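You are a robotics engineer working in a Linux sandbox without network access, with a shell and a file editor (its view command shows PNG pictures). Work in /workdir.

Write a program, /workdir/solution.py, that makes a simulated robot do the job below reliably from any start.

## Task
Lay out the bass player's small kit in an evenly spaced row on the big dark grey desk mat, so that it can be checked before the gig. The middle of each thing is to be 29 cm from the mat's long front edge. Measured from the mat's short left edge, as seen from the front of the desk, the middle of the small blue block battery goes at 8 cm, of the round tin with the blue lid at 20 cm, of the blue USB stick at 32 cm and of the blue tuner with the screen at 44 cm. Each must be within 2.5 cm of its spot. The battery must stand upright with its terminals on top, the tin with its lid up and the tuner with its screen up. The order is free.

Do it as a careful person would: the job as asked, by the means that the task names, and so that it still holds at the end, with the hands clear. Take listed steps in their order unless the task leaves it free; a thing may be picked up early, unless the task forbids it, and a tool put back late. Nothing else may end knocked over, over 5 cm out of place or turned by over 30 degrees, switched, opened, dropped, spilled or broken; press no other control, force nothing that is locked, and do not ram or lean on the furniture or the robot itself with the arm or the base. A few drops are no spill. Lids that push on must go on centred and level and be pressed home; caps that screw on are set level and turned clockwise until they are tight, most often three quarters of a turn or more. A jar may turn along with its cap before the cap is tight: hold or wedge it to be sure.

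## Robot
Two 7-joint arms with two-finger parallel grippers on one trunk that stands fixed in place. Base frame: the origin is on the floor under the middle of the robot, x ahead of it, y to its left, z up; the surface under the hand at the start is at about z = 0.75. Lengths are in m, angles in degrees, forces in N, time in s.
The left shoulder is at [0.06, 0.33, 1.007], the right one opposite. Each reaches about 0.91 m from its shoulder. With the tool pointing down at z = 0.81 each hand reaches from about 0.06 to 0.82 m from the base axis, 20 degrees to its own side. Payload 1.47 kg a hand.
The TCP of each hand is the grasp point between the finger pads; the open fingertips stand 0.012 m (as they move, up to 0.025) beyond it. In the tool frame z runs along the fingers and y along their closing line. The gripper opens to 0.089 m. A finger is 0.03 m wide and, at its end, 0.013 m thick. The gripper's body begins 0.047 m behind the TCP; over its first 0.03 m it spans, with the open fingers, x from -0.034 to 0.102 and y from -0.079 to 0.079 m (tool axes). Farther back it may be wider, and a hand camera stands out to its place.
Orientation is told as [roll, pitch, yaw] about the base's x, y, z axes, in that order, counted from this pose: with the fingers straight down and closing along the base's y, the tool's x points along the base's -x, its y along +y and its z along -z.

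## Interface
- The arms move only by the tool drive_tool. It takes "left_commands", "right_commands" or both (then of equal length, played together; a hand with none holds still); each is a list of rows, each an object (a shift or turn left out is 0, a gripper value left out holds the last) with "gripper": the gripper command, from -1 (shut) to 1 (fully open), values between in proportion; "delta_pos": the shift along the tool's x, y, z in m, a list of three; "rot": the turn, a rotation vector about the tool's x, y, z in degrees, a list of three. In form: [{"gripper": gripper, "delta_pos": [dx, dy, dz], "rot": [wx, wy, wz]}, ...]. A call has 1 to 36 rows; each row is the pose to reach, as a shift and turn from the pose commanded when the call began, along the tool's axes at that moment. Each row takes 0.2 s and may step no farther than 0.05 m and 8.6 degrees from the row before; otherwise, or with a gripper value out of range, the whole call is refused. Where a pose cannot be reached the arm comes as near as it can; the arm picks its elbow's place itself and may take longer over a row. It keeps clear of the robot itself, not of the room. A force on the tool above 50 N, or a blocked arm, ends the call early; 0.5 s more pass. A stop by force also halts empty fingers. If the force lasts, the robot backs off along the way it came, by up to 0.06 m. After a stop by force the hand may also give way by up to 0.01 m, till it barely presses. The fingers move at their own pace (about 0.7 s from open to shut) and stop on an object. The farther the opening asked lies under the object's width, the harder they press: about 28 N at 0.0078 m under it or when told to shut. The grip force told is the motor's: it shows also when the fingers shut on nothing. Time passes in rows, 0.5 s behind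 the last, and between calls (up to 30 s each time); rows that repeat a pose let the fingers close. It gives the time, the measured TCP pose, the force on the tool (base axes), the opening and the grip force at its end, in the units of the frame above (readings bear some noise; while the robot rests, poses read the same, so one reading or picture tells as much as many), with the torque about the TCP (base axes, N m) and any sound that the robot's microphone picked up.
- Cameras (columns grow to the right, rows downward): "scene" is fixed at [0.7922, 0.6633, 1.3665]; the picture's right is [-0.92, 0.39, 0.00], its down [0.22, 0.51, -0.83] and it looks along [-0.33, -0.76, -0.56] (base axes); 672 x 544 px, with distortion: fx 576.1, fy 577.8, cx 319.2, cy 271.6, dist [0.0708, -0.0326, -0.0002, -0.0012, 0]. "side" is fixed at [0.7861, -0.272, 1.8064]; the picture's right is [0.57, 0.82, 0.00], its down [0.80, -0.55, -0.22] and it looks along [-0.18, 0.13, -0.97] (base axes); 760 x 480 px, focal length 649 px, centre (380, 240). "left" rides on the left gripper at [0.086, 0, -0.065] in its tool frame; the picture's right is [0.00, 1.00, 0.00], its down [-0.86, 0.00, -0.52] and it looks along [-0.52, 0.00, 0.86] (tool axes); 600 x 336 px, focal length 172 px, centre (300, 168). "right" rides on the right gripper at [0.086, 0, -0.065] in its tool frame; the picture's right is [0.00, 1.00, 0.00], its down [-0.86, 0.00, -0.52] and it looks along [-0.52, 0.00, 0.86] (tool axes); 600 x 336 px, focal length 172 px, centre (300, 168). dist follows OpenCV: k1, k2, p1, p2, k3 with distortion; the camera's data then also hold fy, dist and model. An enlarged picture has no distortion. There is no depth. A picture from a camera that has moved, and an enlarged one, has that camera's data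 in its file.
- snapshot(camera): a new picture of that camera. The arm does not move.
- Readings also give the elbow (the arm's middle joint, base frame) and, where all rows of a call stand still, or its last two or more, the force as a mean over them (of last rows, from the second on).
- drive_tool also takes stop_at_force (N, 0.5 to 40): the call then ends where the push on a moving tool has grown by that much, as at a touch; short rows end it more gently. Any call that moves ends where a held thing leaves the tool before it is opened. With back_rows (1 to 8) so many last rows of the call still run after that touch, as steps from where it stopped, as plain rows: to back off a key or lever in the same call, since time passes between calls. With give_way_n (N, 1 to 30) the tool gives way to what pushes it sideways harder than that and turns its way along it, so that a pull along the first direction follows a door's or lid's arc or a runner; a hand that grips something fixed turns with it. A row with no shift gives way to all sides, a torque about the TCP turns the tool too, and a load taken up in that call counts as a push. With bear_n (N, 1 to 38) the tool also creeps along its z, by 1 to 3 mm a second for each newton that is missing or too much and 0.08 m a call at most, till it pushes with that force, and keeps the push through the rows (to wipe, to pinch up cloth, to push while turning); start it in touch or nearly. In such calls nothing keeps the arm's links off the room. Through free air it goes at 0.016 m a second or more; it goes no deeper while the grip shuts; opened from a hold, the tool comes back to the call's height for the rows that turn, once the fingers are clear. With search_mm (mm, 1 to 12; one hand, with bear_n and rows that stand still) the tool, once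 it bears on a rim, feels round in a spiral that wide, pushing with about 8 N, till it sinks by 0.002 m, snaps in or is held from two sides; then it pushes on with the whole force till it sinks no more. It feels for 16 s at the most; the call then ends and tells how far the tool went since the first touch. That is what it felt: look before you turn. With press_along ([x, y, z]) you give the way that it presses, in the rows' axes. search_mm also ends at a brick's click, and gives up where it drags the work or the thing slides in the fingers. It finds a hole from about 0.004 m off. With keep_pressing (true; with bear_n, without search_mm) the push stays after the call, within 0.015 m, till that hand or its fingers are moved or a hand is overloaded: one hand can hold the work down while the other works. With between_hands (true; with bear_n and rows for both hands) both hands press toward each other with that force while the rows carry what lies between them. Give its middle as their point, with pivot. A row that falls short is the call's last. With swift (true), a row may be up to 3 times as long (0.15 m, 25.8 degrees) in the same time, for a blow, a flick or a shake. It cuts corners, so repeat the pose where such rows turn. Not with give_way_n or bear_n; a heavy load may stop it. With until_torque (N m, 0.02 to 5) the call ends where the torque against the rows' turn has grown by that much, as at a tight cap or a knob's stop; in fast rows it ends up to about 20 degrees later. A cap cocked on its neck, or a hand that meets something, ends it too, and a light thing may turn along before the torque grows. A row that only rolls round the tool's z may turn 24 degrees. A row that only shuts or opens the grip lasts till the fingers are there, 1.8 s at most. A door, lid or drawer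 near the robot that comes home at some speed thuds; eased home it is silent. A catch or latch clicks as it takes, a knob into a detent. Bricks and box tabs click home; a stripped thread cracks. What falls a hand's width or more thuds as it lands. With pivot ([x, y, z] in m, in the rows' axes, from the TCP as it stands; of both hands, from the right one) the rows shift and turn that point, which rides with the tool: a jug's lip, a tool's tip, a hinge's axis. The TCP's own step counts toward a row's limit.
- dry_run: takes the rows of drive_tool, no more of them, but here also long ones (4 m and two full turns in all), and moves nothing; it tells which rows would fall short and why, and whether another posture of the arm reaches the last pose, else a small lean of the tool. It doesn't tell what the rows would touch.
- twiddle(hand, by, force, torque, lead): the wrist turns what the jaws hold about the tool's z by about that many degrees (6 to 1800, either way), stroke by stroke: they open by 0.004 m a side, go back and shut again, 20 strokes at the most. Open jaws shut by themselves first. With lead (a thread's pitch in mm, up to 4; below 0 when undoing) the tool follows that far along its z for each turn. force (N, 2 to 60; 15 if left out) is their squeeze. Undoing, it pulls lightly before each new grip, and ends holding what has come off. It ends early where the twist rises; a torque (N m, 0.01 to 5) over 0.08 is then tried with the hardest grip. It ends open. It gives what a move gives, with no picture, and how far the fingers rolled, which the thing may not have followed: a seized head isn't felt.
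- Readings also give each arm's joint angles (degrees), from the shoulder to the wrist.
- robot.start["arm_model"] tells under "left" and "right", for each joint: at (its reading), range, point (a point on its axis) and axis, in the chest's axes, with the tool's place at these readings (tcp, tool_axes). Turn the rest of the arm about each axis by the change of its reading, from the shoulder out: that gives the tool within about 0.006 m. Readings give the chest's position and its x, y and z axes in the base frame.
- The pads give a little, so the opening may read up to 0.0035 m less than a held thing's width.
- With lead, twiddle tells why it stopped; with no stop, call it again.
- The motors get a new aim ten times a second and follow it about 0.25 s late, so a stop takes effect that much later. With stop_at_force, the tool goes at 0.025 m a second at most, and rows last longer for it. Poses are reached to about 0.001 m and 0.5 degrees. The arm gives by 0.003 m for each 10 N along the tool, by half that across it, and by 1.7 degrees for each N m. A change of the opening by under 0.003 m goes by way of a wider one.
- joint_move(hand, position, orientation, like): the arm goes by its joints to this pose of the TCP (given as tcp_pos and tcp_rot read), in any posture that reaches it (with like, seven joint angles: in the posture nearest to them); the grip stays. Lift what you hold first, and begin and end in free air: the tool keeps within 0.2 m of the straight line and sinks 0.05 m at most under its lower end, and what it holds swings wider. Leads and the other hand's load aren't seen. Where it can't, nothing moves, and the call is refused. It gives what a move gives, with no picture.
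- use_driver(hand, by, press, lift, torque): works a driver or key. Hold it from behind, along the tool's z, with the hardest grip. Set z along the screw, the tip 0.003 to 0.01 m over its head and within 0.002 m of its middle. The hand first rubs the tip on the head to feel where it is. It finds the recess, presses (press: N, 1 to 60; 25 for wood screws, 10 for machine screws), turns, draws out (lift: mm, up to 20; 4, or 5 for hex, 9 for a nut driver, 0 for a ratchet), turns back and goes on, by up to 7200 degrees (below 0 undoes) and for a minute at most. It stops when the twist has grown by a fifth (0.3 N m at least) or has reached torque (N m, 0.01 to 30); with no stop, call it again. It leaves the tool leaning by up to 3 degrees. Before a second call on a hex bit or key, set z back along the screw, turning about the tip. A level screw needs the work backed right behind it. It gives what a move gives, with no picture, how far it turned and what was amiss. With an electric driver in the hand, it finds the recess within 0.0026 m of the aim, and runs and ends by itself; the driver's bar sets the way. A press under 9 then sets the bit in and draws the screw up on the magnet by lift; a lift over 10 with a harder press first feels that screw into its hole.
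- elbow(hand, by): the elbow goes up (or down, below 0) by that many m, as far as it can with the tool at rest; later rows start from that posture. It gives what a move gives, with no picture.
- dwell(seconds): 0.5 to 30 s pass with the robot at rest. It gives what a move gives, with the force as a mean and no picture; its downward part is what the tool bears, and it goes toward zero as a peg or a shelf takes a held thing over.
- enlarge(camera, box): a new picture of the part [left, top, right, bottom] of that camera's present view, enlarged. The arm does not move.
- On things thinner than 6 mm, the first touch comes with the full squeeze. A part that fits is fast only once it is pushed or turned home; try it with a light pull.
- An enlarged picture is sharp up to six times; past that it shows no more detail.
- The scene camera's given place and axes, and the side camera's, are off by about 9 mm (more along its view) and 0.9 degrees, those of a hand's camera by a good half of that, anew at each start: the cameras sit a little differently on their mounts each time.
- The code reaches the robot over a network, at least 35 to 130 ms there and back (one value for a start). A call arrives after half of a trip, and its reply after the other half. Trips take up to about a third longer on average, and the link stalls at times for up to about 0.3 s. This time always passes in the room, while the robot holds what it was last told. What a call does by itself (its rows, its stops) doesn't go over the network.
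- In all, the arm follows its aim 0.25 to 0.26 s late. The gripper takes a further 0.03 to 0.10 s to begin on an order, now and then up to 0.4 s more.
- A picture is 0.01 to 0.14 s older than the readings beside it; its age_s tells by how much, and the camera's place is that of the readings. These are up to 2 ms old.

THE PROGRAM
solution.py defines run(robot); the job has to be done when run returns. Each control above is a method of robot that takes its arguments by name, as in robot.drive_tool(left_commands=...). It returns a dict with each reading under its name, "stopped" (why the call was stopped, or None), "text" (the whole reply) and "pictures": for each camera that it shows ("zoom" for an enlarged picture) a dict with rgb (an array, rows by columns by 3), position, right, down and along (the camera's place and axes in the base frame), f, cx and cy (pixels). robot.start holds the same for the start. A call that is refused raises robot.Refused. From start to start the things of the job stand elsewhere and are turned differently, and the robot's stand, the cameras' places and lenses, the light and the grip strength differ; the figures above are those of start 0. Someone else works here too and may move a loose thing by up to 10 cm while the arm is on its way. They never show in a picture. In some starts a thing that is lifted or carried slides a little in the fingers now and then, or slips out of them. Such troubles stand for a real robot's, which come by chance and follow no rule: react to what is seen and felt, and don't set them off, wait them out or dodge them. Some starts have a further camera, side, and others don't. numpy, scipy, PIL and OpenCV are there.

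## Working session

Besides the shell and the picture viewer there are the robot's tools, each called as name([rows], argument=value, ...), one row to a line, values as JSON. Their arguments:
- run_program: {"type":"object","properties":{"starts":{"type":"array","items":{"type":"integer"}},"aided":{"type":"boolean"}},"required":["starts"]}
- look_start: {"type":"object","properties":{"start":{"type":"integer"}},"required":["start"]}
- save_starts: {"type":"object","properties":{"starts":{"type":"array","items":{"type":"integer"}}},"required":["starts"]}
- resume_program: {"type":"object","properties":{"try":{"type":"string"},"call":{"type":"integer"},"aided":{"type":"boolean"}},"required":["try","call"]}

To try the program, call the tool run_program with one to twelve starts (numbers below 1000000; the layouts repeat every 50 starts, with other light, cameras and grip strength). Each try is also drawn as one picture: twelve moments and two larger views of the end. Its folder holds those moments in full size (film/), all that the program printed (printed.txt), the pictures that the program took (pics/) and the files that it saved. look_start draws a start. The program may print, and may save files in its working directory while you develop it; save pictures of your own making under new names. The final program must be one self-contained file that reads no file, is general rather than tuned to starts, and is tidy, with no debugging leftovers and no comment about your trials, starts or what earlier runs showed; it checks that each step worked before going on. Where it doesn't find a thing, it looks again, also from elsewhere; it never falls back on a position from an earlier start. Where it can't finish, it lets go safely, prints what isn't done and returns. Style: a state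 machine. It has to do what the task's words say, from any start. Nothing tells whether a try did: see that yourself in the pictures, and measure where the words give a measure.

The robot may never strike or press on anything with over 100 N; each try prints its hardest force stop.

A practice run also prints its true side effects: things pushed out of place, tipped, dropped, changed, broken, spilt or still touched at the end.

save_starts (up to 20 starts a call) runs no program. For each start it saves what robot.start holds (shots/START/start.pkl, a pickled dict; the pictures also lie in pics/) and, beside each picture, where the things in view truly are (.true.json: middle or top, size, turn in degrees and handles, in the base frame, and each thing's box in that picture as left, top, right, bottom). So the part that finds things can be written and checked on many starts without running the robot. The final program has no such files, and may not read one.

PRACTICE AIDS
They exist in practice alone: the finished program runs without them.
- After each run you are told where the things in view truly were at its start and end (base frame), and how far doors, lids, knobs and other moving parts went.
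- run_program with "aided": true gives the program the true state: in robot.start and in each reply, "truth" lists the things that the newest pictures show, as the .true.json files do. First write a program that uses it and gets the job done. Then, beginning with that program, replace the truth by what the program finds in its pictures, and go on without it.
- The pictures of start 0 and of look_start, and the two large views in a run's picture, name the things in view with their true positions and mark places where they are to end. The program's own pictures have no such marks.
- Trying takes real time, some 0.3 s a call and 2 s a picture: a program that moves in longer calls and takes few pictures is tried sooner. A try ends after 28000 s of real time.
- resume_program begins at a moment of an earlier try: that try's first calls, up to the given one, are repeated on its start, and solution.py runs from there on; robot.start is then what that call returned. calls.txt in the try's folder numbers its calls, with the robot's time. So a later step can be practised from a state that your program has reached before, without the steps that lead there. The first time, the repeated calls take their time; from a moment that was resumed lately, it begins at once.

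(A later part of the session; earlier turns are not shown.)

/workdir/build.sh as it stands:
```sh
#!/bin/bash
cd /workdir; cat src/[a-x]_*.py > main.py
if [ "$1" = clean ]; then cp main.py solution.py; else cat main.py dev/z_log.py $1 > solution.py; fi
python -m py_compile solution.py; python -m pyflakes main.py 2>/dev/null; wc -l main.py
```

```bash
cd /workdir && ./build.sh clean && wc -l solution.py && sed -n 1,520p solution.py
```

```text
1564 main.py
1564 solution.py
"""Lay out the bass player's small kit in a row on the desk mat.

The hand cameras survey the desk: they are calibrated on what they see, the
mat's corner is measured and the clutter is mapped.  Then a state machine
(class Job) moves one thing at a time: look, reach, grasp, carry, set down,
check.  Where one hand cannot both fetch a thing and reach its spot, the thing
is set down in between for the other hand.

Lengths are in metres and angles in degrees, in the robot's base frame.
"""
import itertools
from collections import Counter
from dataclasses import dataclass, replace
from enum import Enum, auto

import cv2
import numpy as np
from scipy.optimize import least_squares
from scipy.spatial.transform import Rotation

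# ------------------------------------------------------------------ the task

FROM_FRONT = 0.29
FROM_LEFT = {"tuner": 0.44, "USB stick": 0.32, "tin": 0.20, "battery": 0.08}
CLOSE_ENOUGH = 0.006    # a thing farther than this from its spot is moved again
TOLERANCE = 0.025

DESK_Z = 0.75
MAT_LENGTH, MAT_DEPTH, MAT_THICKNESS = 0.80, 0.48, 0.005
CLUTTER_HEIGHT = 0.064  # nothing within the hands' working area is taller
HEADROOM = 0.03         # under the bass's neck


@dataclass(frozen=True)
class Shape:
    """The blue body of a thing, in one of the ways that it can rest."""
    kind: str
    length: float
    width: float
    height: float
    corner: float           # radius of its corners, seen from above
    stub: float = 0.0       # plug or terminals that stand out from one end
    toppled: bool = False
    button: tuple = None    # along and across its top, from the middle

    @property
    def round(self):
        return 2 * self.corner >= self.length

    @property
    def radius(self):
        return self.corner if self.round else np.hypot(self.length + self.stub, self.width) / 2


BEVEL = 0.002           # of the things' upper edges
STANDING_BATTERY = Shape("battery", 0.026, 0.0175, 0.045, 0.003)
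SHAPES = {      # large things first: they are the easiest to tell apart
    "tuner": [Shape("tuner", 0.099, 0.0635, 0.017, 0.005, button=(0.034, -0.014))],
    "tin": [Shape("tin", 0.077, 0.077, 0.023, 0.0385)],
    "USB stick": [Shape("USB stick", 0.045, 0.018, 0.009, 0.004, stub=0.013),
                  Shape("USB stick", 0.045, 0.009, 0.018, 0.003, stub=0.013)],
    "battery": [STANDING_BATTERY,
                Shape("battery", 0.045, 0.026, 0.0175, 0.002, stub=0.003, toppled=True),
                Shape("battery", 0.045, 0.0175, 0.026, 0.002, stub=0.003, toppled=True)],
}
# How much bluer than grey a thing must look; glare can make the tuner look no bluer at all.
TINTS = {"tuner": (0.16, 0.08, -0.02, -0.14), "tin": (0.2, 0.12), "USB stick": (0.2, 0.12), "battery": (0.2, 0.12)}


def heading(yaw):
    """Level unit vector(s) at the given yaw."""
    angle = np.radians(yaw)
    return np.stack([np.cos(angle), np.sin(angle)], -1)


def wrapped(angle, period=360):
    """The equivalent angle that is nearest to zero."""
    return (angle + period / 2) % period - period / 2


def at_height(xy, z):
    """Points in space from level points and their height(s)."""
    xy = np.asarray(xy, float)
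    return np.concatenate([xy, np.broadcast_to(z, xy.shape[:-1])[..., None]], -1)


def distance(a, b):
    return np.linalg.norm(np.asarray(a) - b, axis=-1)


@dataclass
class Thing:
    """A thing as it was last seen."""
    shape: Shape
    body: np.ndarray        # middle of the blue body
    yaw: float              # along its length, towards the stub or the button
    base: float             # height of the surface that it rests on
    misfit: float = 0.0     # 1 where the outline seen only just matches
    face_up: bool = True

    @property
    def middle(self):
        return self.body + heading(self.yaw) * self.shape.stub / 2

    @property
    def top(self):
        return self.base + self.shape.height

    def place(self, along, across):
        """Level points from offsets to the body's middle in the thing's own axes."""
        along, across = np.asarray(along)[..., None], np.asarray(across)[..., None]
        return self.body + along * heading(self.yaw) + across * heading(self.yaw + 90)

    def outline(self, margin=0.0):
        """Level points round the whole thing."""
        shape, out = self.shape, heading(np.arange(7.5, 360, 15))
        inner = np.array([shape.length + shape.stub, shape.width]) / 2 - shape.corner
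        along, across = (np.sign(out) * inner + out * (shape.corner + margin)).T
        return self.place(along + shape.stub / 2, across)

    def rim(self, margin=0.0):
        """Level points all along the edge of the blue body."""
        corners = replace(self, shape=replace(self.shape, stub=0)).outline(margin)
        return np.linspace(corners, np.roll(corners, 1, 0), 4, endpoint=False).reshape(-1, 2)


# ------------------------------------------------------------------- cameras

def disc(radius):
    side = 2 * max(1, round(radius)) + 1
    return cv2.getStructuringElement(cv2.MORPH_ELLIPSE, (side, side))


class View:
    """A hand camera's picture and the geometry that goes with it."""

    def __init__(self, picture, camera):
        self.camera = camera
        self.rgb = np.ascontiguousarray(picture["rgb"], np.uint8)
        self.size = np.array(self.rgb.shape[1::-1])
        self.focal = picture["f"]
        self.centre = np.array([picture["cx"], picture["cy"]]) - 0.5
        axes = np.stack([picture["right"], picture["down"], picture["along"]], 1)
        self.told = np.array(picture["position"]), Rotation.from_matrix(axes).as_matrix()
        self.remount(camera.mount)
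        smooth = cv2.GaussianBlur(self.rgb.astype(np.float32), (0, 0), 0.8)
        self.red, self.green, self.blue = cv2.split(smooth)
        self.grey = smooth.mean(2)
        self.blueness = (self.blue - self.red) / (self.blue + self.red + 20)
        self.cover = np.full_like(self.grey, -1)    # how far each pixel lies inside the edge of tall clutter

    @property
    def pixels(self):
        return np.stack(np.meshgrid(*map(np.arange, self.size)), -1)

    def remount(self, mount):
        """Correct the camera's told place by a shift and a turn in its own axes."""
        position, axes = self.told
        self.position = position + axes @ mount[:3]
        self.axes = axes @ Rotation.from_rotvec(mount[3:]).as_matrix()

    def project(self, points):
        local = (points - self.position) @ self.axes
        return self.centre + self.focal * local[..., :2] / np.maximum(local[..., 2:], 1e-3)

    def rays(self, pixels):
        rays = at_height((pixels - self.centre) / self.focal, 1.0) @ self.axes.T
        return rays / np.linalg.norm(rays, axis=-1, keepdims=True)

    def on_level(self, pixels, z):
        """The level points that the pixels show at height z."""
        rays = self.rays(pixels)
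        reach = (z - self.position[2]) / np.minimum(rays[..., 2:], -1e-3)
        return self.position[:2] + rays[..., :2] * reach

    def pixel_size(self, point):
        return distance(point, self.position) / self.focal

    def inside(self, pixels, margin=2):
        return ((pixels >= margin) & (pixels < self.size - margin)).all(-1)

    def unhidden(self, pixels):
        """Which pixels are in the picture and clear of the open hand."""
        right, down = np.moveaxis((pixels - self.centre) / self.focal, -1, 0)
        return self.inside(pixels, 4) & ((down < 0.13) | ((abs(right) < 0.33) & (down < 0.55)))

    def sample(self, image, points):
        """The image's values at a 2-D array of points, and which of them are in sight."""
        pixels = self.project(points).astype(np.float32)
        return cv2.remap(image, pixels, None, cv2.INTER_LINEAR), self.unhidden(pixels)

    def blue_mask(self, tint=0.14):
        """Mask of the blue pixels, its border set where the colour is half-way to its surround."""
        cast = self.camera.neutral * np.interp(self.grey, [0, 20, 100, 240], [0, 1, 1, 0])  # none in black or white
        sure = np.uint8((self.blueness > cast + tint) & ((self.grey < 190) | (self.blueness > 0.05)))
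        tone = self.blue - self.red
        half_way = (cv2.erode(tone, disc(4)) + cv2.dilate(tone, disc(4))) / 2
        border = (cv2.dilate(sure, disc(2)) > 0) & (tone > half_way)
        return border | (cv2.erode(sure, disc(1)) > 0)

    def silhouettes(self, things, margin):
        """Mask of the pixels that the things cover."""
        mask = np.zeros(self.grey.shape, np.uint8)
        for thing in things:
            rim = thing.outline(margin)
            pixels = self.project(np.r_[at_height(rim, thing.base), at_height(rim, thing.top)])
            if self.inside(pixels).any():
                cv2.fillConvexPoly(mask, cv2.convexHull(np.rint(pixels).astype(np.int32)), 1)
        return mask > 0


class Camera:
    """What has been learnt about one hand's camera."""

    def __init__(self):
        self.mount = np.zeros(6)    # error of its told place
        self.neutral = 0.0          # blueness with which it shows the grey mat


def landmarks(view):
    """Distinct points of a view: their pixels, rough places and descriptors."""
    step, z = 0.0015, DESK_Z + 0.02
    ticks = np.arange(-0.4, 0.4, step)
    grid = view.position[:2] + np.stack(np.meshgrid(ticks, ticks, indexing="ij"), -1)
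    grey = cv2.cvtColor(view.rgb, cv2.COLOR_RGB2GRAY)
    from_above, in_sight = view.sample(np.uint8(255 * (grey / 255) ** 0.7), at_height(grid, z))
    sift = cv2.SIFT_create(1500, contrastThreshold=0.015)
    points, descriptors = sift.detectAndCompute(from_above, np.uint8(in_sight))
    places = grid[0, 0] + step * (np.reshape([p.pt[::-1] for p in points], (-1, 2)) - 0.25)
    return view.project(at_height(places, z)), places, descriptors


def calibrate(views):
    """Find the cameras' mounts at which all rays to one landmark meet; False if they do not."""
    cameras = list(dict.fromkeys(view.camera for view in views))
    marks = {view: landmarks(view) for view in views}
    pairs = []
    for a, b in itertools.combinations(views, 2):
        (pixels_a, places_a, looks_a), (pixels_b, places_b, looks_b) = marks[a], marks[b]
        if min(len(places_a), len(places_b)) < 2:
            continue
        near = np.uint8(distance(places_a[:, None], places_b) < 0.06)
        matches = [(m[0].queryIdx, m[0].trainIdx)
                   for m in cv2.BFMatcher().knnMatch(looks_a, looks_b, 2, near)
                   if len(m) == 2 and m[0].distance < min(250, 0.7 * m[1].distance)]
        if matches:
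            in_a, in_b = np.transpose(matches)
            pairs.append((a, b, pixels_a[in_a], pixels_b[in_b]))
    if not pairs:
        return False

    def misses(mounts):
        for camera, mount in zip(cameras, mounts.reshape(-1, 6)):
            camera.mount = mount.copy()
        for view in views:
            view.remount(view.camera.mount)
        gaps = []
        for a, b, pixels_a, pixels_b in pairs:
            normal = np.cross(a.rays(pixels_a), b.rays(pixels_b))
            gaps.append(normal @ (b.position - a.position) / np.maximum(distance(normal, 0), 0.05))
        return np.concatenate(gaps)

    spread = np.tile(np.repeat([0.005, 0.009], 3), len(cameras))
    mounts = np.zeros_like(spread)
    for scale in (0.004, 0.0006):
        mounts = least_squares(lambda m: np.r_[misses(m) / scale, m / spread], mounts,
                               loss="cauchy", x_scale=0.005).x
    gaps = abs(misses(mounts))      # those of many millimetres belong to false matches
    return (gaps < 0.001).sum() > max(100, 0.6 * (gaps < 0.005).sum())


# ------------------------------------------------------- the mat and the desk

CELL = 0.002
GRID = np.stack(np.meshgrid(np.arange(0.20, 0.96, CELL), np.arange(-0.76, 0.70, CELL),
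                            indexing="ij"), -1)


def cell_of(xy):
    """Row and column indices of level points in GRID."""
    index = np.clip(np.rint((xy - GRID[0, 0]) / CELL), 0, np.array(GRID.shape[:2]) - 1).astype(int)
    return index[..., 0], index[..., 1]


def distances_from(cells):
    """Map of the distance from the marked cells of GRID; negative among them."""
    outside, inside = (cv2.distanceTransform(np.uint8(mask), cv2.DIST_L2, 5) for mask in (~cells, cells))
    return CELL * (outside - inside)


@dataclass
class Mat:
    """The mat, by its front left corner and the direction from its front edge to its back."""
    corner: np.ndarray
    yaw: float

    def place(self, from_front, from_left):
        from_front, from_left = np.asarray(from_front)[..., None], np.asarray(from_left)[..., None]
        return self.corner + from_front * heading(self.yaw) + from_left * heading(self.yaw - 90)

    def from_front(self, xy):
        return (xy - self.corner) @ heading(self.yaw)

    def from_left(self, xy):
        return (xy - self.corner) @ heading(self.yaw - 90)

    def inset(self, xy):
        """How far points lie inside the mat's edge; negative outside."""
        front, left = self.from_front(xy), self.from_left(xy)
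        return np.minimum.reduce([front, left, MAT_DEPTH - front, MAT_LENGTH - left])

    def surface(self, xy):
        return DESK_Z + MAT_THICKNESS * (self.inset(xy) > 0)

    def spot(self, kind):
        """Where a thing is to go.

        The mat may lie a little askew.  Measuring square to its edges then gives another
        point than measuring square to the desk from its outermost corners; the spot lies
        between the two, so that it is right by either.
        """
        by_mat = self.place(FROM_FRONT, FROM_LEFT[kind])
        corners = self.place([0, 0, MAT_DEPTH], [0, MAT_LENGTH, 0])
        by_desk = [corners[:, 0].min() + FROM_FRONT, corners[:, 1].max() - FROM_LEFT[kind]]
        shift = (by_desk - by_mat) / 2
        return by_mat + shift * min(1.0, 0.4 * TOLERANCE / max(distance(shift, 0), 1e-6))


def mat_edges(views):
    """Maps of where the views agree on a step from wood to dark: backwards, and rightwards."""
    steps = []
    for view in views:
        red, in_sight = view.sample(view.red, at_height(GRID, DESK_Z + MAT_THICKNESS / 2))
        red[~in_sight | (distance(GRID, view.position[:2]) > 0.4)] = np.nan
        sides = [(np.roll(red, 2, 0), np.roll(red, -2, 0)), (np.roll(red, -2, 1), np.roll(red, 2, 1))]
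        steps.append([(wood - dark) / (wood + dark + 60) for wood, dark in sides])
    steps = np.sort(steps, axis=0)
    count = np.isfinite(steps).sum(0)
    agreed = np.take_along_axis(steps, count[None] // 3, 0)[0]
    return np.where(count >= 2, np.clip(agreed - 0.1, 0, None), 0).astype(np.float32)


def find_mat(views):
    """The mat as the views show it, or None."""
    front, left = mat_edges(views)
    middle, reach = GRID.mean((0, 1)), int(0.4 / CELL)
    ticks = np.arange(-0.65, 0.65, CELL)
    best, mat = 0, None
    for yaw in np.arange(-20, 21):
        places = Mat(middle, yaw).place(ticks[:, None], ticks[None, :])
        cells = cell_of(places)
        along_front = np.cumsum(np.minimum(front[cells], 0.15), axis=1)
        along_left = np.cumsum(np.minimum(left[cells], 0.15), axis=0)
        ahead = np.minimum(np.arange(len(ticks)) + reach, len(ticks) - 1)
        behind = np.maximum(np.arange(len(ticks)) - reach // 2, 0)
        # Both edges must run on from the corner, and neither may run on past it.
        front_score = along_front[:, ahead] - 2 * along_front + along_front[:, behind]
        left_score = along_left[ahead] - 2 * along_left + along_left[behind]
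        score = np.maximum(front_score, 0) * np.maximum(left_score, 0)
        if score.max() > best:
            best, mat = score.max(), Mat(places.reshape(-1, 2)[score.argmax()], yaw)
    if mat is None:
        return None

    for band in (0.012, 0.007):
        on_front = (abs(mat.from_front(GRID)) < band) & (abs(mat.from_left(GRID) - 0.25) < 0.22) & (front > 0)
        on_left = (abs(mat.from_left(GRID)) < band) & (abs(mat.from_front(GRID) - 0.22) < 0.19) & (left > 0)
        if min(on_front.any(0).sum(), on_left.any(1).sum()) * CELL < 0.1:
            return None

        def misses(guess):
            trial = Mat(guess[:2], guess[2])
            return np.r_[trial.from_front(GRID[on_front]) * front[on_front],
                         trial.from_left(GRID[on_left]) * left[on_left]] / CELL

        fitted = least_squares(misses, [*mat.corner, mat.yaw], x_scale=[CELL, CELL, 1]).x
        mat = Mat(fitted[:2], fitted[2])
    return mat


def learn_neutral(views, mat):
    """Let each camera learn its colour cast from the grey mat."""
    places = at_height(mat.place(*np.mgrid[0.02:0.4:0.005, 0.02:0.45:0.005]), DESK_Z)
    for camera in {view.camera for view in views}:
        samples = [view.sample(view.blueness, places) for view in views if view.camera is camera]
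        camera.neutral = np.median(np.concatenate([values[in_sight] for values, in_sight in samples]))


class Clutter:
    """What else stands on the desk: space is free where views see bare desk or mat through it."""
    LEVELS = np.array([0.005, 0.02, 0.035, 0.05])

    def __init__(self, mat):
        self.mat = mat
        self.seen = np.zeros((len(self.LEVELS), *GRID.shape[:2]), np.float32)
        self.free = np.zeros_like(self.seen)

    def bare(self, view):
        """Mask of the pixels that show bare wood or bare mat."""
        inset = self.mat.inset(view.on_level(view.pixels, DESK_Z))
        tint = cv2.GaussianBlur(view.blueness, (0, 0), 1.5) - view.camera.neutral
        on_mat = (inset > 0) & view.unhidden(view.pixels)
        mat_grey = np.median(view.grey[on_mat]) if on_mat.sum() > 2000 else 50
        like_mat = (view.grey < 1.5 * mat_grey + 25) & (tint > -0.07 - 2.5 / (view.grey + 1)) & (tint < 0.2)
        like_wood = (view.red - view.blue > 35) & (view.green > 0.3 * view.red) & (view.red > 80)
        brightest, darkest = cv2.dilate(view.red, disc(2)), cv2.erode(view.red, disc(2))
        bare = np.where(inset > 0, like_mat & (brightest - darkest < 0.45 * brightest + 15),
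                        like_wood & (brightest - darkest < 0.2 * brightest + 10))
        edge = abs(inset) < 0.004 + 3 * view.pixel_size(at_height(view.position[:2], DESK_Z))
        bare |= edge & (like_mat | like_wood | (view.red - view.blue > 15))
        solid = cv2.morphologyEx(np.uint8(~bare), cv2.MORPH_CLOSE, disc(3))
        return cv2.morphologyEx(solid, cv2.MORPH_OPEN, disc(1)) == 0

    def add(self, view, things):
        bare = np.float32(self.bare(view) | (view.silhouettes(things, 0.01) & (view.cover < 0)))
        slant = distance(GRID, view.position[:2]) / (view.position[2] - DESK_Z)
        weight = np.where(slant < 1.3, (1 + slant ** 2) ** -3, 0)
        for level, seen, free in zip(self.LEVELS, self.seen, self.free):
            values, in_sight = view.sample(bare, at_height(GRID, DESK_Z + level))
            seen += in_sight * weight
            free += in_sight * weight * values

    def heights(self, things):
        """Map of the height above the desk of the mat, the clutter and the given things."""
        solid = self.free <= 0.5 * self.seen
        heights = self.mat.surface(GRID) - DESK_Z
        for top, cells in zip([*self.LEVELS[1:], CLUTTER_HEIGHT], solid):
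            heights[cv2.morphologyEx(cv2.medianBlur(np.uint8(cells), 3), cv2.MORPH_CLOSE, disc(3)) > 0] = top
        heights[self.mat.from_front(GRID) < 0] = 0
        for thing in things:
            covered = np.zeros(heights.shape, np.uint8)
            cv2.fillConvexPoly(covered, np.int32(np.stack(cell_of(thing.outline())[::-1], -1)), 1)
            heights = np.maximum(heights, covered * (thing.top + 0.003 - DESK_Z))
        return heights

    def mark(self, view):
        """Note in a view where tall clutter may hide what lies under it."""
        cover = -distances_from(self.heights([]) >= CLUTTER_HEIGHT)
        view.cover = cover[cell_of(view.on_level(view.pixels, DESK_Z + self.LEVELS[-1]))]


# ------------------------------------------------------------ finding things

DIRECTIONS = heading(np.arange(0, 360, 7.5))
COVER_MARGIN = 0.01     # next to tall clutter, shadow may hide a thing's colour


def fit_outline(view, hull, shape, mat, cut_off=False):
    """The thing of this shape that best explains a blue patch's hull, or None.

    In every direction the patch must reach as far as the top face does, and no farther than
    the whole body; the sides may or may not look blue.  With cut_off, the part of the thing
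    that tall clutter hides is not missed, but the rest must match all the better.
    """
    base = mat.surface(view.on_level(hull, DESK_Z + shape.height).mean(0))
    top = base + shape.height
    rim = view.on_level(hull, top)
    reach = (rim @ DIRECTIONS.T).max(0)
    spans = reach + np.roll(reach, len(reach) // 2)
    narrowest, shortest, worst = (0.35, 0.55, 0.3) if cut_off else (0.7, 0.8, 1.0)
    if not (narrowest * shape.width - 0.003 < spans.min() < 1.2 * shape.width + shape.height
            and shortest * shape.length < spans.max() < 2.2 * shape.radius + 1.5 * shape.height):
        return None
    nadir = DIRECTIONS @ view.position[:2]
    at_bevel, at_base = (view.position[2] - top) / (view.position[2] - np.array([top - BEVEL, base]))
    slant = distance(rim.mean(0), view.position[:2]) / (view.position[2] - top)
    noise = 0.0008 + 0.001 * slant + 0.6 * view.pixel_size(at_height(rim.mean(0), top))

    def misses(guess):
        x, y, yaw, bleed = guess
        body = (DIRECTIONS @ [x, y] + shape.corner + bleed
                + abs(DIRECTIONS @ heading(yaw)) * (shape.length / 2 - shape.corner)
                + abs(DIRECTIONS @ heading(yaw + 90)) * (shape.width / 2 - shape.corner))
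        face = np.maximum(body - BEVEL, nadir + at_bevel * (body - nadir))
        whole = np.maximum(face, nadir + at_base * (body - nadir))
        extent = reach
        if cut_off:
            edge = Thing(shape, guess[:2], yaw, base).rim(bleed)
            hidden = np.maximum(view.sample(view.cover, at_height(edge, top)[None])[0].T + COVER_MARGIN, 0)
            in_sight = (edge @ DIRECTIONS.T - 10 * hidden).max(0)
            extent = reach + 0.995 * np.maximum(face - np.maximum(reach, in_sight), 0)
        outside = extent - np.clip(extent, face, whole)
        return np.r_[0.85 * outside + 0.15 * (extent - whole), 3 * bleed] / noise

    middle = 2 * reach @ DIRECTIONS / len(reach)
    guesses = [np.array([*middle, yaw, 0]) for yaw in ([0] if shape.round else range(0, 180, 15))]
    guesses.sort(key=lambda guess: misses(guess).std())
    fit = min((least_squares(misses, guess, loss="soft_l1", x_scale=[0.001, 0.001, 3, 0.001], max_nfev=20)
               for guess in (guesses if cut_off else guesses[:3])), key=lambda result: result.cost)
    misfit = np.sqrt(np.mean(fit.fun ** 2))
    return Thing(shape, fit.x[:2], wrapped(fit.x[2]), float(base), misfit) if misfit < worst else None


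def patches(mask):
    """The outer contours of a mask's connected parts."""
    contours, links = cv2.findContours(np.uint8(mask), cv2.RETR_CCOMP, cv2.CHAIN_APPROX_NONE)
    return [contour for i, contour in enumerate(contours) if links[0, i, 3] < 0]


def cores(patch, radius, size):
    """The thick parts of a patch, for things that touch each other in the picture."""
    def filled(contour):
        return cv2.drawContours(np.zeros(size, np.uint8), [contour], 0, 1, cv2.FILLED)

    whole = filled(patch)
    return [cv2.findNonZero(whole & cv2.dilate(filled(core), disc(1.4 * radius)))
            for core in patches(cv2.erode(whole, disc(radius))) if len(core) >= 12]


def candidates(view, kind, others, mat, near, within):
    """Everything in a view, within a distance of a place, that has the outline of a kind."""
    def explain(patch):
        hull = cv2.convexHull(patch)[:, 0]
        if not view.inside(hull).all():
            return []
        fits = [fit_outline(view, hull, shape, mat) for shape in SHAPES[kind]]
        fits = [fit for fit in fits if fit and distance(fit.middle, near) < within]
        return sorted(fits, key=lambda fit: fit.misfit + 0.25 * SHAPES[kind].index(fit.shape) ** 0.5)[:1]

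    found = []
```

```bash
cd /workdir && sed -n 520,1060p solution.py
```

```text
    found = []
    for tint in TINTS[kind]:
        mask = view.blue_mask(tint) & ~view.silhouettes(others, 0.002)
        for patch in patches(cv2.morphologyEx(np.uint8(mask), cv2.MORPH_CLOSE, disc(1))):
            place = at_height(view.on_level(patch.mean((0, 1)), DESK_Z + 0.02), DESK_Z + 0.02)
            width = SHAPES[kind][0].width / view.pixel_size(place)
            if distance(place[:2], near) < within + 0.08 and cv2.contourArea(patch) > 0.4 * width ** 2:
                found += explain(patch) or [fit for core in cores(patch, width / 3, mask.shape)
                                            for fit in explain(core)]
        if found:
            break
    return found


def covered_candidates(view, kind, others, mat, near, within, tint):
    """The like for flat things of which only parts show, on one side of tall clutter or on both."""
    shape, hidden = SHAPES[kind][0], view.cover > -COVER_MARGIN
    if shape.height > HEADROOM or not hidden.any():
        return []
    close_by = distance(view.on_level(view.pixels, DESK_Z + shape.height), near) < within + shape.radius
    blue = view.blue_mask(tint) & ~view.silhouettes(others, 0.002) & close_by & (view.cover < 0.003)
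    blue = cv2.morphologyEx(np.uint8(blue), cv2.MORPH_OPEN, disc(1))
    pixel = view.pixel_size(at_height(view.position[:2], DESK_Z))
    bridges = hidden & (cv2.distanceTransform(1 - blue, cv2.DIST_L2, 5) * pixel < shape.radius)
    _, groups = cv2.connectedComponents(blue | bridges)
    found = []
    for group in np.unique(groups[bridges & (blue > 0)]):
        hull = cv2.convexHull(cv2.findNonZero(blue & (groups == group)))[:, 0]
        fit = fit_outline(view, hull, shape, mat, cut_off=True) if view.unhidden(hull).all() else None
        if fit and distance(fit.middle, near) < within:
            found.append(fit)
    return found


def find_again(view, thing, others, mat, within):
    """The thing as a view shows it within a distance of where it was last seen, or None."""
    kind, near = thing.shape.kind, thing.middle
    # A gleam on a finger can look like a thing, so no new place is believed there.
    found = [fit for fit in candidates(view, kind, others, mat, near, within)
             if distance(fit.middle, near) < 0.02 or view.unhidden(view.project(at_height(fit.body, fit.top)))]
    # A part is weaker proof than the whole: the fainter it is, the nearer it has to be.
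    found += covered_candidates(view, kind, others, mat, near, min(within, 0.15), TINTS[kind][0])
    found = found or covered_candidates(view, kind, others, mat, near, 0.03, TINTS[kind][1])
    if not found:
        return None
    return with_details(view, min(found, key=lambda fit: fit.misfit + 2 * distance(fit.middle, near)), thing)


def find_in_survey(views, mat, known):
    """The known things, and those of the rest on whose places several views agree."""
    things = dict(known)
    for kind in (kind for kind in SHAPES if kind not in known):
        found = [(view, fit) for view in views
                 for fit in candidates(view, kind, things.values(), mat, view.position[:2], 0.35)]
        groups = [[(view, other) for view, other in found
                   if other.shape == fit.shape and distance(other.body, fit.body) < 0.008]
                  for _, fit in found]
        best = max(groups, key=lambda group: sum(1.2 - fit.misfit for _, fit in group), default=[])
        if len(best) >= 2:
            view, fit = min(best, key=lambda entry: distance(entry[0].position[:2], entry[1].body))
            things[kind] = with_details(view, fit, None)
    return things


def blue_share(view, thing):
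    """How much of the rim of a thing's top face is blue in a view; what is hidden counts as blue."""
    blue_or_covered = np.float32(view.blue_mask() | (view.cover > 0))
    blue, in_sight = view.sample(blue_or_covered, at_height(thing.rim(-0.003), thing.top)[None])
    return np.where(in_sight, blue, 1).mean()


def in_place(view, thing, others, mat, tolerance):
    """Whether a view shows the thing where it was last seen."""
    found = [fit for fit in candidates(view, thing.shape.kind, others, mat, thing.middle, 0.12)
             if fit.shape == thing.shape]
    if not found:       # glare or a finger may have spoilt its outline
        return blue_share(view, thing) > 0.65
    swing = 0 if thing.shape.round else np.radians(thing.shape.length / 4)
    return any(distance(fit.body, thing.body) + swing * abs(wrapped(fit.yaw - thing.yaw, 180)) < tolerance
               for fit in found)


def stub_contrast(view, thing):
    """How much the place of a thing's stub differs from the ground on either side of it."""
    shape = thing.shape
    along = shape.length / 2 + shape.stub * np.linspace(0.3, 0.9, 5)[:, None]

    def colour(across):
        points = at_height(thing.place(along, across[None]), thing.base + 0.7 * shape.height)
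        return np.array([view.sample(view.blueness, points)[0].mean(),
                         np.log(view.sample(view.grey, points)[0].mean() + 10)])

    half = shape.width / 2
    stub = colour(np.linspace(-0.5, 0.5, 9) * half)
    flanks = [colour(side * (half + np.linspace(0.003, 0.007, 5))) for side in (-1, 1)]
    return min(4 * abs(stub[0] - tint) + max(0, stub[1] - light) for tint, light in flanks)


def terminal_marks(view, battery):
    """How patchy a toppled battery's forward end looks; a middling value if it is out of sight."""
    shape, middling = battery.shape, 0.07
    way = view.position - at_height(battery.place(shape.length / 2, 0), battery.top)
    if way[:2] @ heading(battery.yaw) < 0.25 * way[2]:
        return middling
    across, up = np.mgrid[-0.3:0.3:25j, 0.22:0.75:25j]
    face = at_height(battery.place(shape.length / 2, across * shape.width), battery.base + up * shape.height)
    colours, in_sight = view.sample(np.log(np.dstack([view.red, view.green, view.blue]) + 20), face)
    # The plain end may mirror the desk, but its colour changes smoothly.
    trends = np.stack([np.ones_like(up), up, up ** 2, across, across * up], -1).reshape(-1, 5)
    unexplained = np.linalg.lstsq(trends, colours.reshape(-1, 3), rcond=None)[1]
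    return np.sqrt(unexplained.mean() / len(trends)) if in_sight.all() else middling


def button_light(view, thing):
    """How light the place of a thing's white button is."""
    along, across = np.mgrid[-0.003:0.003:5j, -0.003:0.003:5j] + np.reshape(thing.shape.button, (2, 1, 1))
    return np.log(view.sample(view.red, at_height(thing.place(along, across), thing.top + 0.003))[0].mean() + 10)


def with_details(view, thing, before):
    """The thing with the end that its stub or button is at, and with whether it is the right way up."""
    shape = thing.shape
    if shape.stub or shape.button:
        mark, turned = stub_contrast if shape.stub else button_light, replace(thing, yaw=thing.yaw + 180)
        evidence = mark(view, thing) - mark(view, turned)
        if before and before.shape == shape:
            evidence += 0.15 * heading(thing.yaw) @ heading(before.yaw)
        thing = thing if evidence >= 0 else turned
    if shape.stub:
        return thing
    along, across = np.mgrid[-0.35:0.35:25j, -0.3:0.3:15j]
    face = at_height(thing.place(along * shape.length, across * shape.width), thing.top)
    blue = view.sample(np.float32(view.blue_mask()), face)[0].mean()
    # The tin's lid is mostly blue; a screen or terminals break up the blue of the others.
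    return replace(thing, face_up=bool(blue > 0.5 if shape.round else blue < 0.95))


# ---------------------------------------------------------------------- arms
# A pose is [x, y, z, yaw, lean].  The fingers close at right angles to the yaw's
# heading, and a lean about that line raises the camera's side of the hand.

UPPER_ARM, FOREARM = 0.297, 0.351
FULL_GAP = 0.089
POINTING_DOWN = np.diag([-1.0, 1.0, -1.0])
CAMERA_PLACE = np.array([0.086, 0.0, -0.065])
CAMERA_AXES = np.array([[0.0, 1.0, 0.0], [-0.856, 0.0, -0.518], [-0.518, 0.0, 0.856]]).T
PICTURE_SIZE, PICTURE_FOCAL = np.array([600, 336]), 172
SAFE_Z = DESK_Z + CLUTTER_HEIGHT + 0.021    # the hand travels freely above this
MAX_TWIST = 145         # of the wrist, to either side of its middle
MIN_SLACK = 0.012
TOUCH_FORCE = 3.5


class Trouble(Exception):
    """A step did not go as commanded."""


def tool_axes(yaw, lean):
    yaw, lean = np.broadcast_arrays(yaw, np.radians(lean))
    x = at_height(-heading(yaw) * np.cos(lean)[..., None], np.sin(lean))
    y = at_height(heading(yaw + 90), 0.0)
    return np.stack([x, y, np.cross(x, y)], -1)


def carried(poses, points):
    """Where points that ride with the tool are at each pose."""
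    return poses[..., None, :3] + points @ np.swapaxes(tool_axes(poses[..., 3], poses[..., 4]), -1, -2)


def raised(poses, lift):
    return poses + np.multiply.outer(lift, [0, 0, 1, 0, 0])


def fingertip(gap):
    """How far the fingertips stand beyond the TCP; they swing on links 56 mm long."""
    return np.sqrt(0.056 ** 2 - ((gap - 0.017) / 2) ** 2) - 0.0307


def hand_outline(gap):
    """Points on the underside of the hand, in tool axes, with a margin under all but the fingers."""
    tip, half = fingertip(gap), gap / 2
    parts = [([-0.016, 0, 0.016], [half + 0.003, half + 0.013], tip),
             ([-0.016, 0, 0.016], [half + 0.018], tip - 0.02),
             ([-0.016, 0.016], [half + 0.025], tip - 0.04),
             ([-0.016, 0.016], [half + 0.031], tip - 0.055),
             ([-0.008, 0.008], [0.065, 0.085], -0.041),         # knuckles
             ([-0.026, 0.026], [0.016, 0.05], -0.041),          # palm
             ([-0.056], [0.014, 0.04], -0.075),
             ([0.074, 0.104], [0.014, 0.04], -0.06),            # camera
             ([-0.065, 0.065], [0.02, 0.05], -0.13)]            # wrist
    return np.array([[x, side * y, z] for xs, ys, z in parts for x in xs for y in ys for side in (-1, 1)])


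def clear_of_desk(pose):
    """The pose, raised until the whole hand is above everything on the desk."""
    return raised(pose, max(0.0, SAFE_Z - carried(pose, hand_outline(0.02))[:, 2].min()))


class Arm:
    """One arm with its gripper and its camera."""

    def __init__(self, robot, side):
        self.robot, self.side = robot, side
        self.sign = 1 if side == "left" else -1
        self.shoulder = np.array([0.06, 0.33 * self.sign, 1.007])
        self.camera = Camera()
        self.position, self.axes = np.zeros(3), POINTING_DOWN
        self.parked = False
        self.note(robot.start)

    def note(self, reply, trust=1.0):
        """Take in the readings, drawing the commanded pose towards the measured one."""
        turn = Rotation.from_euler("xyz", reply[f"{self.side}_tcp_rot"], degrees=True)
        error = Rotation.from_matrix(self.axes.T @ turn.as_matrix() @ POINTING_DOWN).as_rotvec()
        self.axes = self.axes @ Rotation.from_rotvec(trust * error).as_matrix()
        self.position = self.position + trust * (reply[f"{self.side}_tcp_pos"] - self.position)
        self.gap = reply[f"{self.side}_finger_gap"]
        self.squeeze = reply[f"{self.side}_grip_force"]
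        self.joints = np.array(reply[f"{self.side}_joint angles"])

    def bearing(self, points):
        """Direction of points from the shoulder."""
        return np.degrees(np.arctan2(points[..., 1] - self.shoulder[1], points[..., 0] - self.shoulder[0]))

    def twist(self, poses):
        """How far poses turn the wrist from its middle, at which the camera faces the shoulder."""
        return wrapped(poses[..., 3] - self.bearing(poses) - 180)

    def wrist(self, poses):
        """The way from the shoulder to the wrist, along the tool and across it."""
        along = tool_axes(poses[..., 3], poses[..., 4])[..., 2]
        way = poses[..., :3] - 0.247 * along - self.shoulder
        axial = (way * along).sum(-1)
        return axial, distance(way, axial[..., None] * along) - 0.076

    def slack(self, poses):
        """How much farther the arm could stretch at the poses."""
        return UPPER_ARM + FOREARM - np.hypot(*self.wrist(poses))

    def bend(self, poses):
        """Roughly the wrist's bend at the poses; a straight wrist steers badly."""
        axial, radial = self.wrist(poses)
        span = np.hypot(axial, radial)
        forearm = np.arccos(np.clip((FOREARM ** 2 + span ** 2 - UPPER_ARM ** 2) / (2 * FOREARM * span), -1, 1))
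        return np.degrees(np.arctan2(radial, axial) - forearm) - 12

    def unwound(self, pose):
        """The pose with the one yaw, of all that mean the same, that the wrist can turn to."""
        return np.array([*pose[:3], self.bearing(pose) + 180 + self.twist(pose), pose[4]])

    @property
    def pose(self):
        yaw = np.degrees(np.arctan2(-self.axes[0, 1], self.axes[1, 1]))
        by_joint = self.bearing(self.position) + 180 + self.sign * self.joints[6]
        lean = np.degrees(np.arcsin(self.axes[2, 0]))
        return np.array([*self.position, by_joint + wrapped(yaw - by_joint), lean])

    def path(self, poses, step, turn):
        """Evenly spaced poses from the present one through the given ones."""
        path = [self.pose]
        for pose in map(self.unwound, poses):
            change = pose - path[-1]
            count = max(1, int(np.ceil(max(distance(change[:3], 0) / step, np.hypot(*change[3:]) / turn))))
            path.extend(np.linspace(path[-1], pose, count + 1)[1:])
        return path[1:]

    def commands(self, path, gap=None):
        grip = {} if gap is None else {"gripper": float(np.clip(2 * gap / FULL_GAP - 1, -1, 1))}
        rows = [{"delta_pos": ((pose[:3] - self.position) @ self.axes).tolist(),
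                 "rot": Rotation.from_matrix(self.axes.T @ tool_axes(*pose[3:])).as_rotvec(degrees=True).tolist(),
                 **grip} for pose in path]
        return {f"{self.side}_commands": rows}

    def can_follow(self, poses):
        return "fall short" not in self.robot.dry_run(**self.commands(self.path(poses, 0.5, 60)))["text"]

    def follow(self, poses, step=0.04, gap=None, **options):
        """Move through the poses; returns whether a move with stop_at_force was stopped."""
        self.parked = False
        path = self.path(poses, step, 7.5)
        for first in range(0, len(path), 22):
            part = path[first:first + 22]
            reply = self.robot.drive_tool(**self.commands(part + part[-1:], gap), **options)
            missed = distance(reply[f"{self.side}_tcp_pos"], part[-1][:3]) > 0.012
            if reply["stopped"] or missed or "bear_n" in options:
                self.note(reply)
            else:
                self.position, self.axes = part[-1][:3], tool_axes(*part[-1][3:])
                self.note(reply, trust=0.3)
            if reply["stopped"] and "stop_at_force" in options:
                return True
            if reply["stopped"] or missed:
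                raise Trouble(reply["stopped"] or f"the {self.side} hand fell short")
        return False

    def feel_down(self, pose, step=0.01):
        """Go down to the pose, stopping at a touch; returns whether there was one."""
        return self.follow([pose], step, stop_at_force=TOUCH_FORCE)

    def set_gap(self, gap):
        self.note(self.robot.drive_tool(**self.commands([self.pose] * 4, gap)), trust=0.3)

    def rise(self):
        """Go straight up out of the clutter."""
        pose = clear_of_desk(self.pose)
        if pose[2] > self.position[2] + 0.005:
            self.follow([pose], 0.02)

    def within_reach(self, pose):
        """The pose, drawn in towards the shoulder as far as it has to be."""
        pose = np.array(pose, float)
        while self.slack(pose) < MIN_SLACK + 0.005:
            pose[:2] -= 0.005 * heading(self.bearing(pose))
        return pose

    def view_from(self, xy, height, yaw=None, lean=15):
        """Bring the camera to a height above a place on the desk, or as near as it comes."""
        yaw = self.bearing(xy) + 180 if yaw is None else yaw
        position = at_height(xy, DESK_Z + height) - tool_axes(yaw, lean) @ CAMERA_PLACE
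        pose = self.within_reach([*position, yaw, lean])
        pose[3] = self.bearing(pose) + 180 + np.clip(self.twist(pose), -MAX_TWIST, MAX_TWIST)
        self.rise()
        self.follow([self.within_reach(pose)], gap=FULL_GAP)

    def snapshot(self):
        return View(self.robot.snapshot(camera=self.side)["pictures"][self.side], self.camera)

    def close_up(self, point, zoom):
        """An enlarged picture round a point."""
        local = ((point - self.position) @ self.axes - CAMERA_PLACE) @ CAMERA_AXES
        half = PICTURE_SIZE / (2 * zoom)
        middle = np.clip(PICTURE_SIZE / 2 + PICTURE_FOCAL * local[:2] / local[2], half, PICTURE_SIZE - half)
        box = np.rint(np.r_[middle - half, middle + half]).astype(int).tolist()
        return View(self.robot.enlarge(camera=self.side, box=box)["pictures"]["zoom"], self.camera)

    def park(self):
        """Withdraw to the side, out of the other arm's way, and take up the elbow-up posture."""
        if self.parked:
            return
        self.rise()
        if self.position[2] < 0.98:
            self.follow([self.within_reach(raised(self.pose, 1.0 - self.position[2]))])
        place = np.array([0.52, 0.62 * self.sign, 1.05])
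        bearing = self.bearing(place)
        try:
            self.note(self.robot.joint_move(hand=self.side, position=place.tolist(),
                                            orientation=[0, 0, float(wrapped(bearing + 180))],
                                            like=[float(-self.sign * bearing), 20, 0, 90, 0, 70, 0]))
        except self.robot.Refused:
            pass
        if distance(self.position, place) > 0.02:
            self.follow([np.array([*place, bearing + 180, 0])])
        self.parked = True


# ------------------------------------------------------------------ planning
# Costs are rough measures of risk; setting a thing down on the way costs STOPOVER.

STOPOVER = 2.0
SQUEEZE = 0.012         # the gap is commanded this far under a thing's width
LEANS = (0, 10, 20, 30)
POKE_HANDLE = 0.028     # to poke with, the tuner is held this far towards its button
POKE_STROKES = (0.065, 0.05)


@dataclass(frozen=True)
class Stance:
    """How the hand stands to a resting thing that it grips."""
    shape: Shape
    width: float    # between the pads
    turn: float     # the hand's yaw less the thing's
    lean: float
    ahead: float    # of the TCP from the thing's middle, along the hand's heading
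    above: float    # of the TCP from the surface

    def poses(self, middles, yaws, bases):
        yaws = np.asarray(yaws) + self.turn
        x, y = np.moveaxis(middles + self.ahead * heading(yaws), -1, 0)
        return np.stack(np.broadcast_arrays(x, y, bases + self.above, yaws, self.lean), -1)

    def load(self):
        """Points all over the thing's top and bottom, in tool axes."""
        rim = Thing(self.shape, -heading(-self.turn) * self.shape.stub / 2, -self.turn, 0).outline()
        rim = np.r_[rim, (rim + np.roll(rim, 1, 0)) / 2]
        spread = np.concatenate([rim, rim[::3] / 2, [[0, 0]]])
        points = np.r_[at_height(spread, 0.0), at_height(rim[::3], self.shape.height)]
        return (points - [self.ahead, 0, self.above]) @ tool_axes(0, self.lean)


@dataclass(frozen=True)
class Grip:
    pick: Stance
    put: Stance
    cost: float


def stance_on(shape, turn, lean, clearance):
    """The stance with the fingertips at a clearance and the pads' hold centred on the thing."""
    width = shape.length if turn % 180 else shape.width
    pad = np.mgrid[-0.015:0.015:31j, 0:0:1j, -0.04:0:41j].reshape(3, -1).T + [0, 0, fingertip(width)]
    pad = pad @ tool_axes(0, lean).T
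    above = clearance - pad[:, 2].min()
    return Stance(shape, width, turn, lean, -pad[pad[:, 2] + above < shape.height, 0].mean(), above)


def plain_grips(shape):
    """Grips that set a thing down the way it was picked up."""
    clearance = min(0.008, shape.height / 6)
    clearances = {clearance: 0, clearance + MAT_THICKNESS: 0.02 / shape.height}
    if shape == STANDING_BATTERY:
        turns, clearances = {0: 0, 90: 0.4}, {clearance: 0, 0.028: 0.8}
    else:
        turns = {0: 0}
    for turn, lean, clearance in itertools.product(turns, LEANS, clearances):
        stance = stance_on(shape, turn, lean, clearance)
        yield Grip(stance, stance, turns[turn] + clearances[clearance] + (lean / 28) ** 3)


def righting_grips(shape):
    """Grips that come at a toppled battery from its terminals and stand it up by a quarter turn."""
    for turn, lean in ((0, 50), (0, 44), (180, -38)):
        pick = stance_on(shape, turn, lean, 0.002)
        side = np.sign(lean)
        pick = replace(pick, ahead=pick.ahead + side * 0.006)
        put = Stance(STANDING_BATTERY, pick.width, 0 if pick.width == STANDING_BATTERY.width else 90,
                     lean - side * 90, ahead=-side * (pick.above - shape.height / 2),
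                     above=side * pick.ahead + (shape.length + shape.stub) / 2)
        yield Grip(pick, put, 0 if side > 0 else 1)


def grips_for(shape):
    return [*plain_grips(shape), *(righting_grips(shape) if shape.toppled else [])]


def pressing_places(thing, lean):
    """Where the shut fingertips can bear on a thing, and at what cost; only upright ones may overhang it."""
    if lean:
        return thing.body[None], np.array([(lean / 20) ** 2])
    inner, outer = thing.rim(-0.005), thing.rim(0.005)
    places, costs = np.r_[[thing.body], inner, outer], np.repeat([0, 1.0, 2.0], [1, len(inner), len(outer)])
    if thing.shape.button:      # in case its ends have been mistaken, keep off both
        buttons = thing.place(*np.outer(thing.shape.button, [1, -1]))
        costs[distance(places[:, None], buttons).min(1) < 0.028] = np.inf
    return places, costs


@dataclass
class Move:
    """One trip of a thing in one hand; without a grip, the thing is slid along the desk."""
    arm: Arm
    grip: Grip
    start: np.ndarray
    end: np.ndarray
    result: Thing       # how the thing is expected to rest afterwards
    strain: float       # cost of getting hold of it
    gaps: tuple = (0.0, 0.0)    # to come down with, and to let go with
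    stroke: np.ndarray = None   # of a poke, made before letting go
    poked: Thing = None         # how the thing poked at is expected to rest afterwards


class Planner:
    """Chooses how to move one thing, among the clutter and the other things."""
    LAYER = 0.005

    def __init__(self, arms, mat, heights, mishaps, handicaps):
        self.arms, self.mat, self.heights, self.mishaps = arms, mat, heights, mishaps
        self.handicaps = handicaps      # for each arm, the cost of being the one to begin
        self.layers = np.array([distances_from(heights > level + 1e-4)
                                for level in np.arange(0, CLUTTER_HEIGHT + 2 * self.LAYER, self.LAYER)])
        self.from_tall = distances_from(heights >= CLUTTER_HEIGHT)

    def room(self, points, beneath=False):
        """How far a set of points (the last but one axis) is from anything as high as they are.

        With beneath, they may pass under the tall clutter and through the blind zone next to it.
        """
        layer = np.floor((points[..., 2] - DESK_Z - 0.001) / self.LAYER).astype(int)
        cells = cell_of(points[..., :2])
        room = self.layers[(np.clip(layer, 0, len(self.layers) - 1), *cells)]
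        if beneath:
            room = np.where(self.from_tall[cells] < 0.025, 1, room)
        return np.where(layer < 0, -1, room).min(-1)

    def covered(self, thing, shifts=np.zeros(2)):
        """Whether a thing, after the given shift(s), lies under tall clutter and so cannot be lifted."""
        points = np.r_[thing.outline(), thing.rim()] + shifts[..., None, :]
        return self.from_tall[cell_of(points)].min(-1) < -0.003

    def vantage(self, thing):
        """The place to look at a thing from: straight above, or its most open side if it is covered."""
        if not self.covered(thing):
            return thing.middle
        offsets = 0.1 * heading(np.arange(0, 360, 30))
        sightlines = self.from_tall[cell_of(thing.rim() + 0.2 * offsets[:, None])]
        return thing.middle + offsets[np.minimum(sightlines, 0.01).mean(1).argmax()]

    def crowding(self, poses, gap):
        """Cost of the room that the hand has at the poses."""
        room = self.room(carried(poses, hand_outline(gap)))
        cost = np.maximum(0.012 / np.maximum(room, 0.002) - 0.4, 0) + 1000 * np.maximum(0.002 - room, 0)
        return np.where(room > -0.004, cost, np.inf)

    def effort(self, arm, poses):
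        """Cost for an arm of coming down to the poses."""
        slack = np.minimum(arm.slack(poses), arm.slack(raised(poses, 0.09)))
        twist = abs(arm.twist(poses)) / MAX_TWIST
        cost = (0.3 * twist ** 2 + 6 * np.maximum(twist - 0.85, 0) + 10 * np.maximum(0.04 - slack, 0)
                + 0.15 * np.maximum(10 - arm.bend(poses), 0))
        for culprit, pose in self.mishaps:
            cost = cost + 2.0 * ((culprit is arm) & (distance(poses[..., :2], pose[:2]) < 0.02)
                                 & (abs(wrapped(poses[..., 3] - pose[3])) < 20) & (poses[..., 4] == pose[4]))
        return np.where((slack > MIN_SLACK) & (twist < 1), cost, np.inf)

    def rate(self, stance, middles, yaws):
        """The hand's poses for a thing at these places and yaws, and their costs for each arm."""
        poses = stance.poses(middles, yaws, self.mat.surface(middles))
        crowding = self.crowding(poses, stance.width)
        return poses, np.array([crowding + self.effort(arm, poses) for arm in self.arms])

    def gap_at(self, stance, pose):
        spare = self.room(carried(pose, hand_outline(stance.width)))
        return min(FULL_GAP, stance.width + 2 * np.clip(0.55 * spare, 0.003, 0.011))

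    def stopovers(self, shape):
        """Free, level places where the thing could wait."""
        places = GRID[::12, ::12].reshape(-1, 2)
        margin = shape.radius + 0.01
        room = self.room(at_height(places, self.mat.surface(places) + 0.002)[:, None])
        return places[(room > margin) & (abs(self.mat.inset(places)) > margin)
                      & (self.mat.from_front(places) > margin)]

    def carry(self, thing, spot):
        """The first trip of the cheapest way to bring a thing to its spot, or None."""
        if self.covered(thing):
            return None
        places = np.r_[[spot], self.stopovers(thing.shape)][:, None]
        yaws = self.mat.yaw + np.arange(0, 360, 15)
        shapes = {thing.shape} | {grip.put.shape for grip in grips_for(thing.shape)}
        grips = {shape: grips_for(shape) for shape in shapes}
        stances = {stance for grip in itertools.chain(*grips.values()) for stance in (grip.pick, grip.put)}
        rated = {stance: self.rate(stance, places, yaws) for stance in stances}
```

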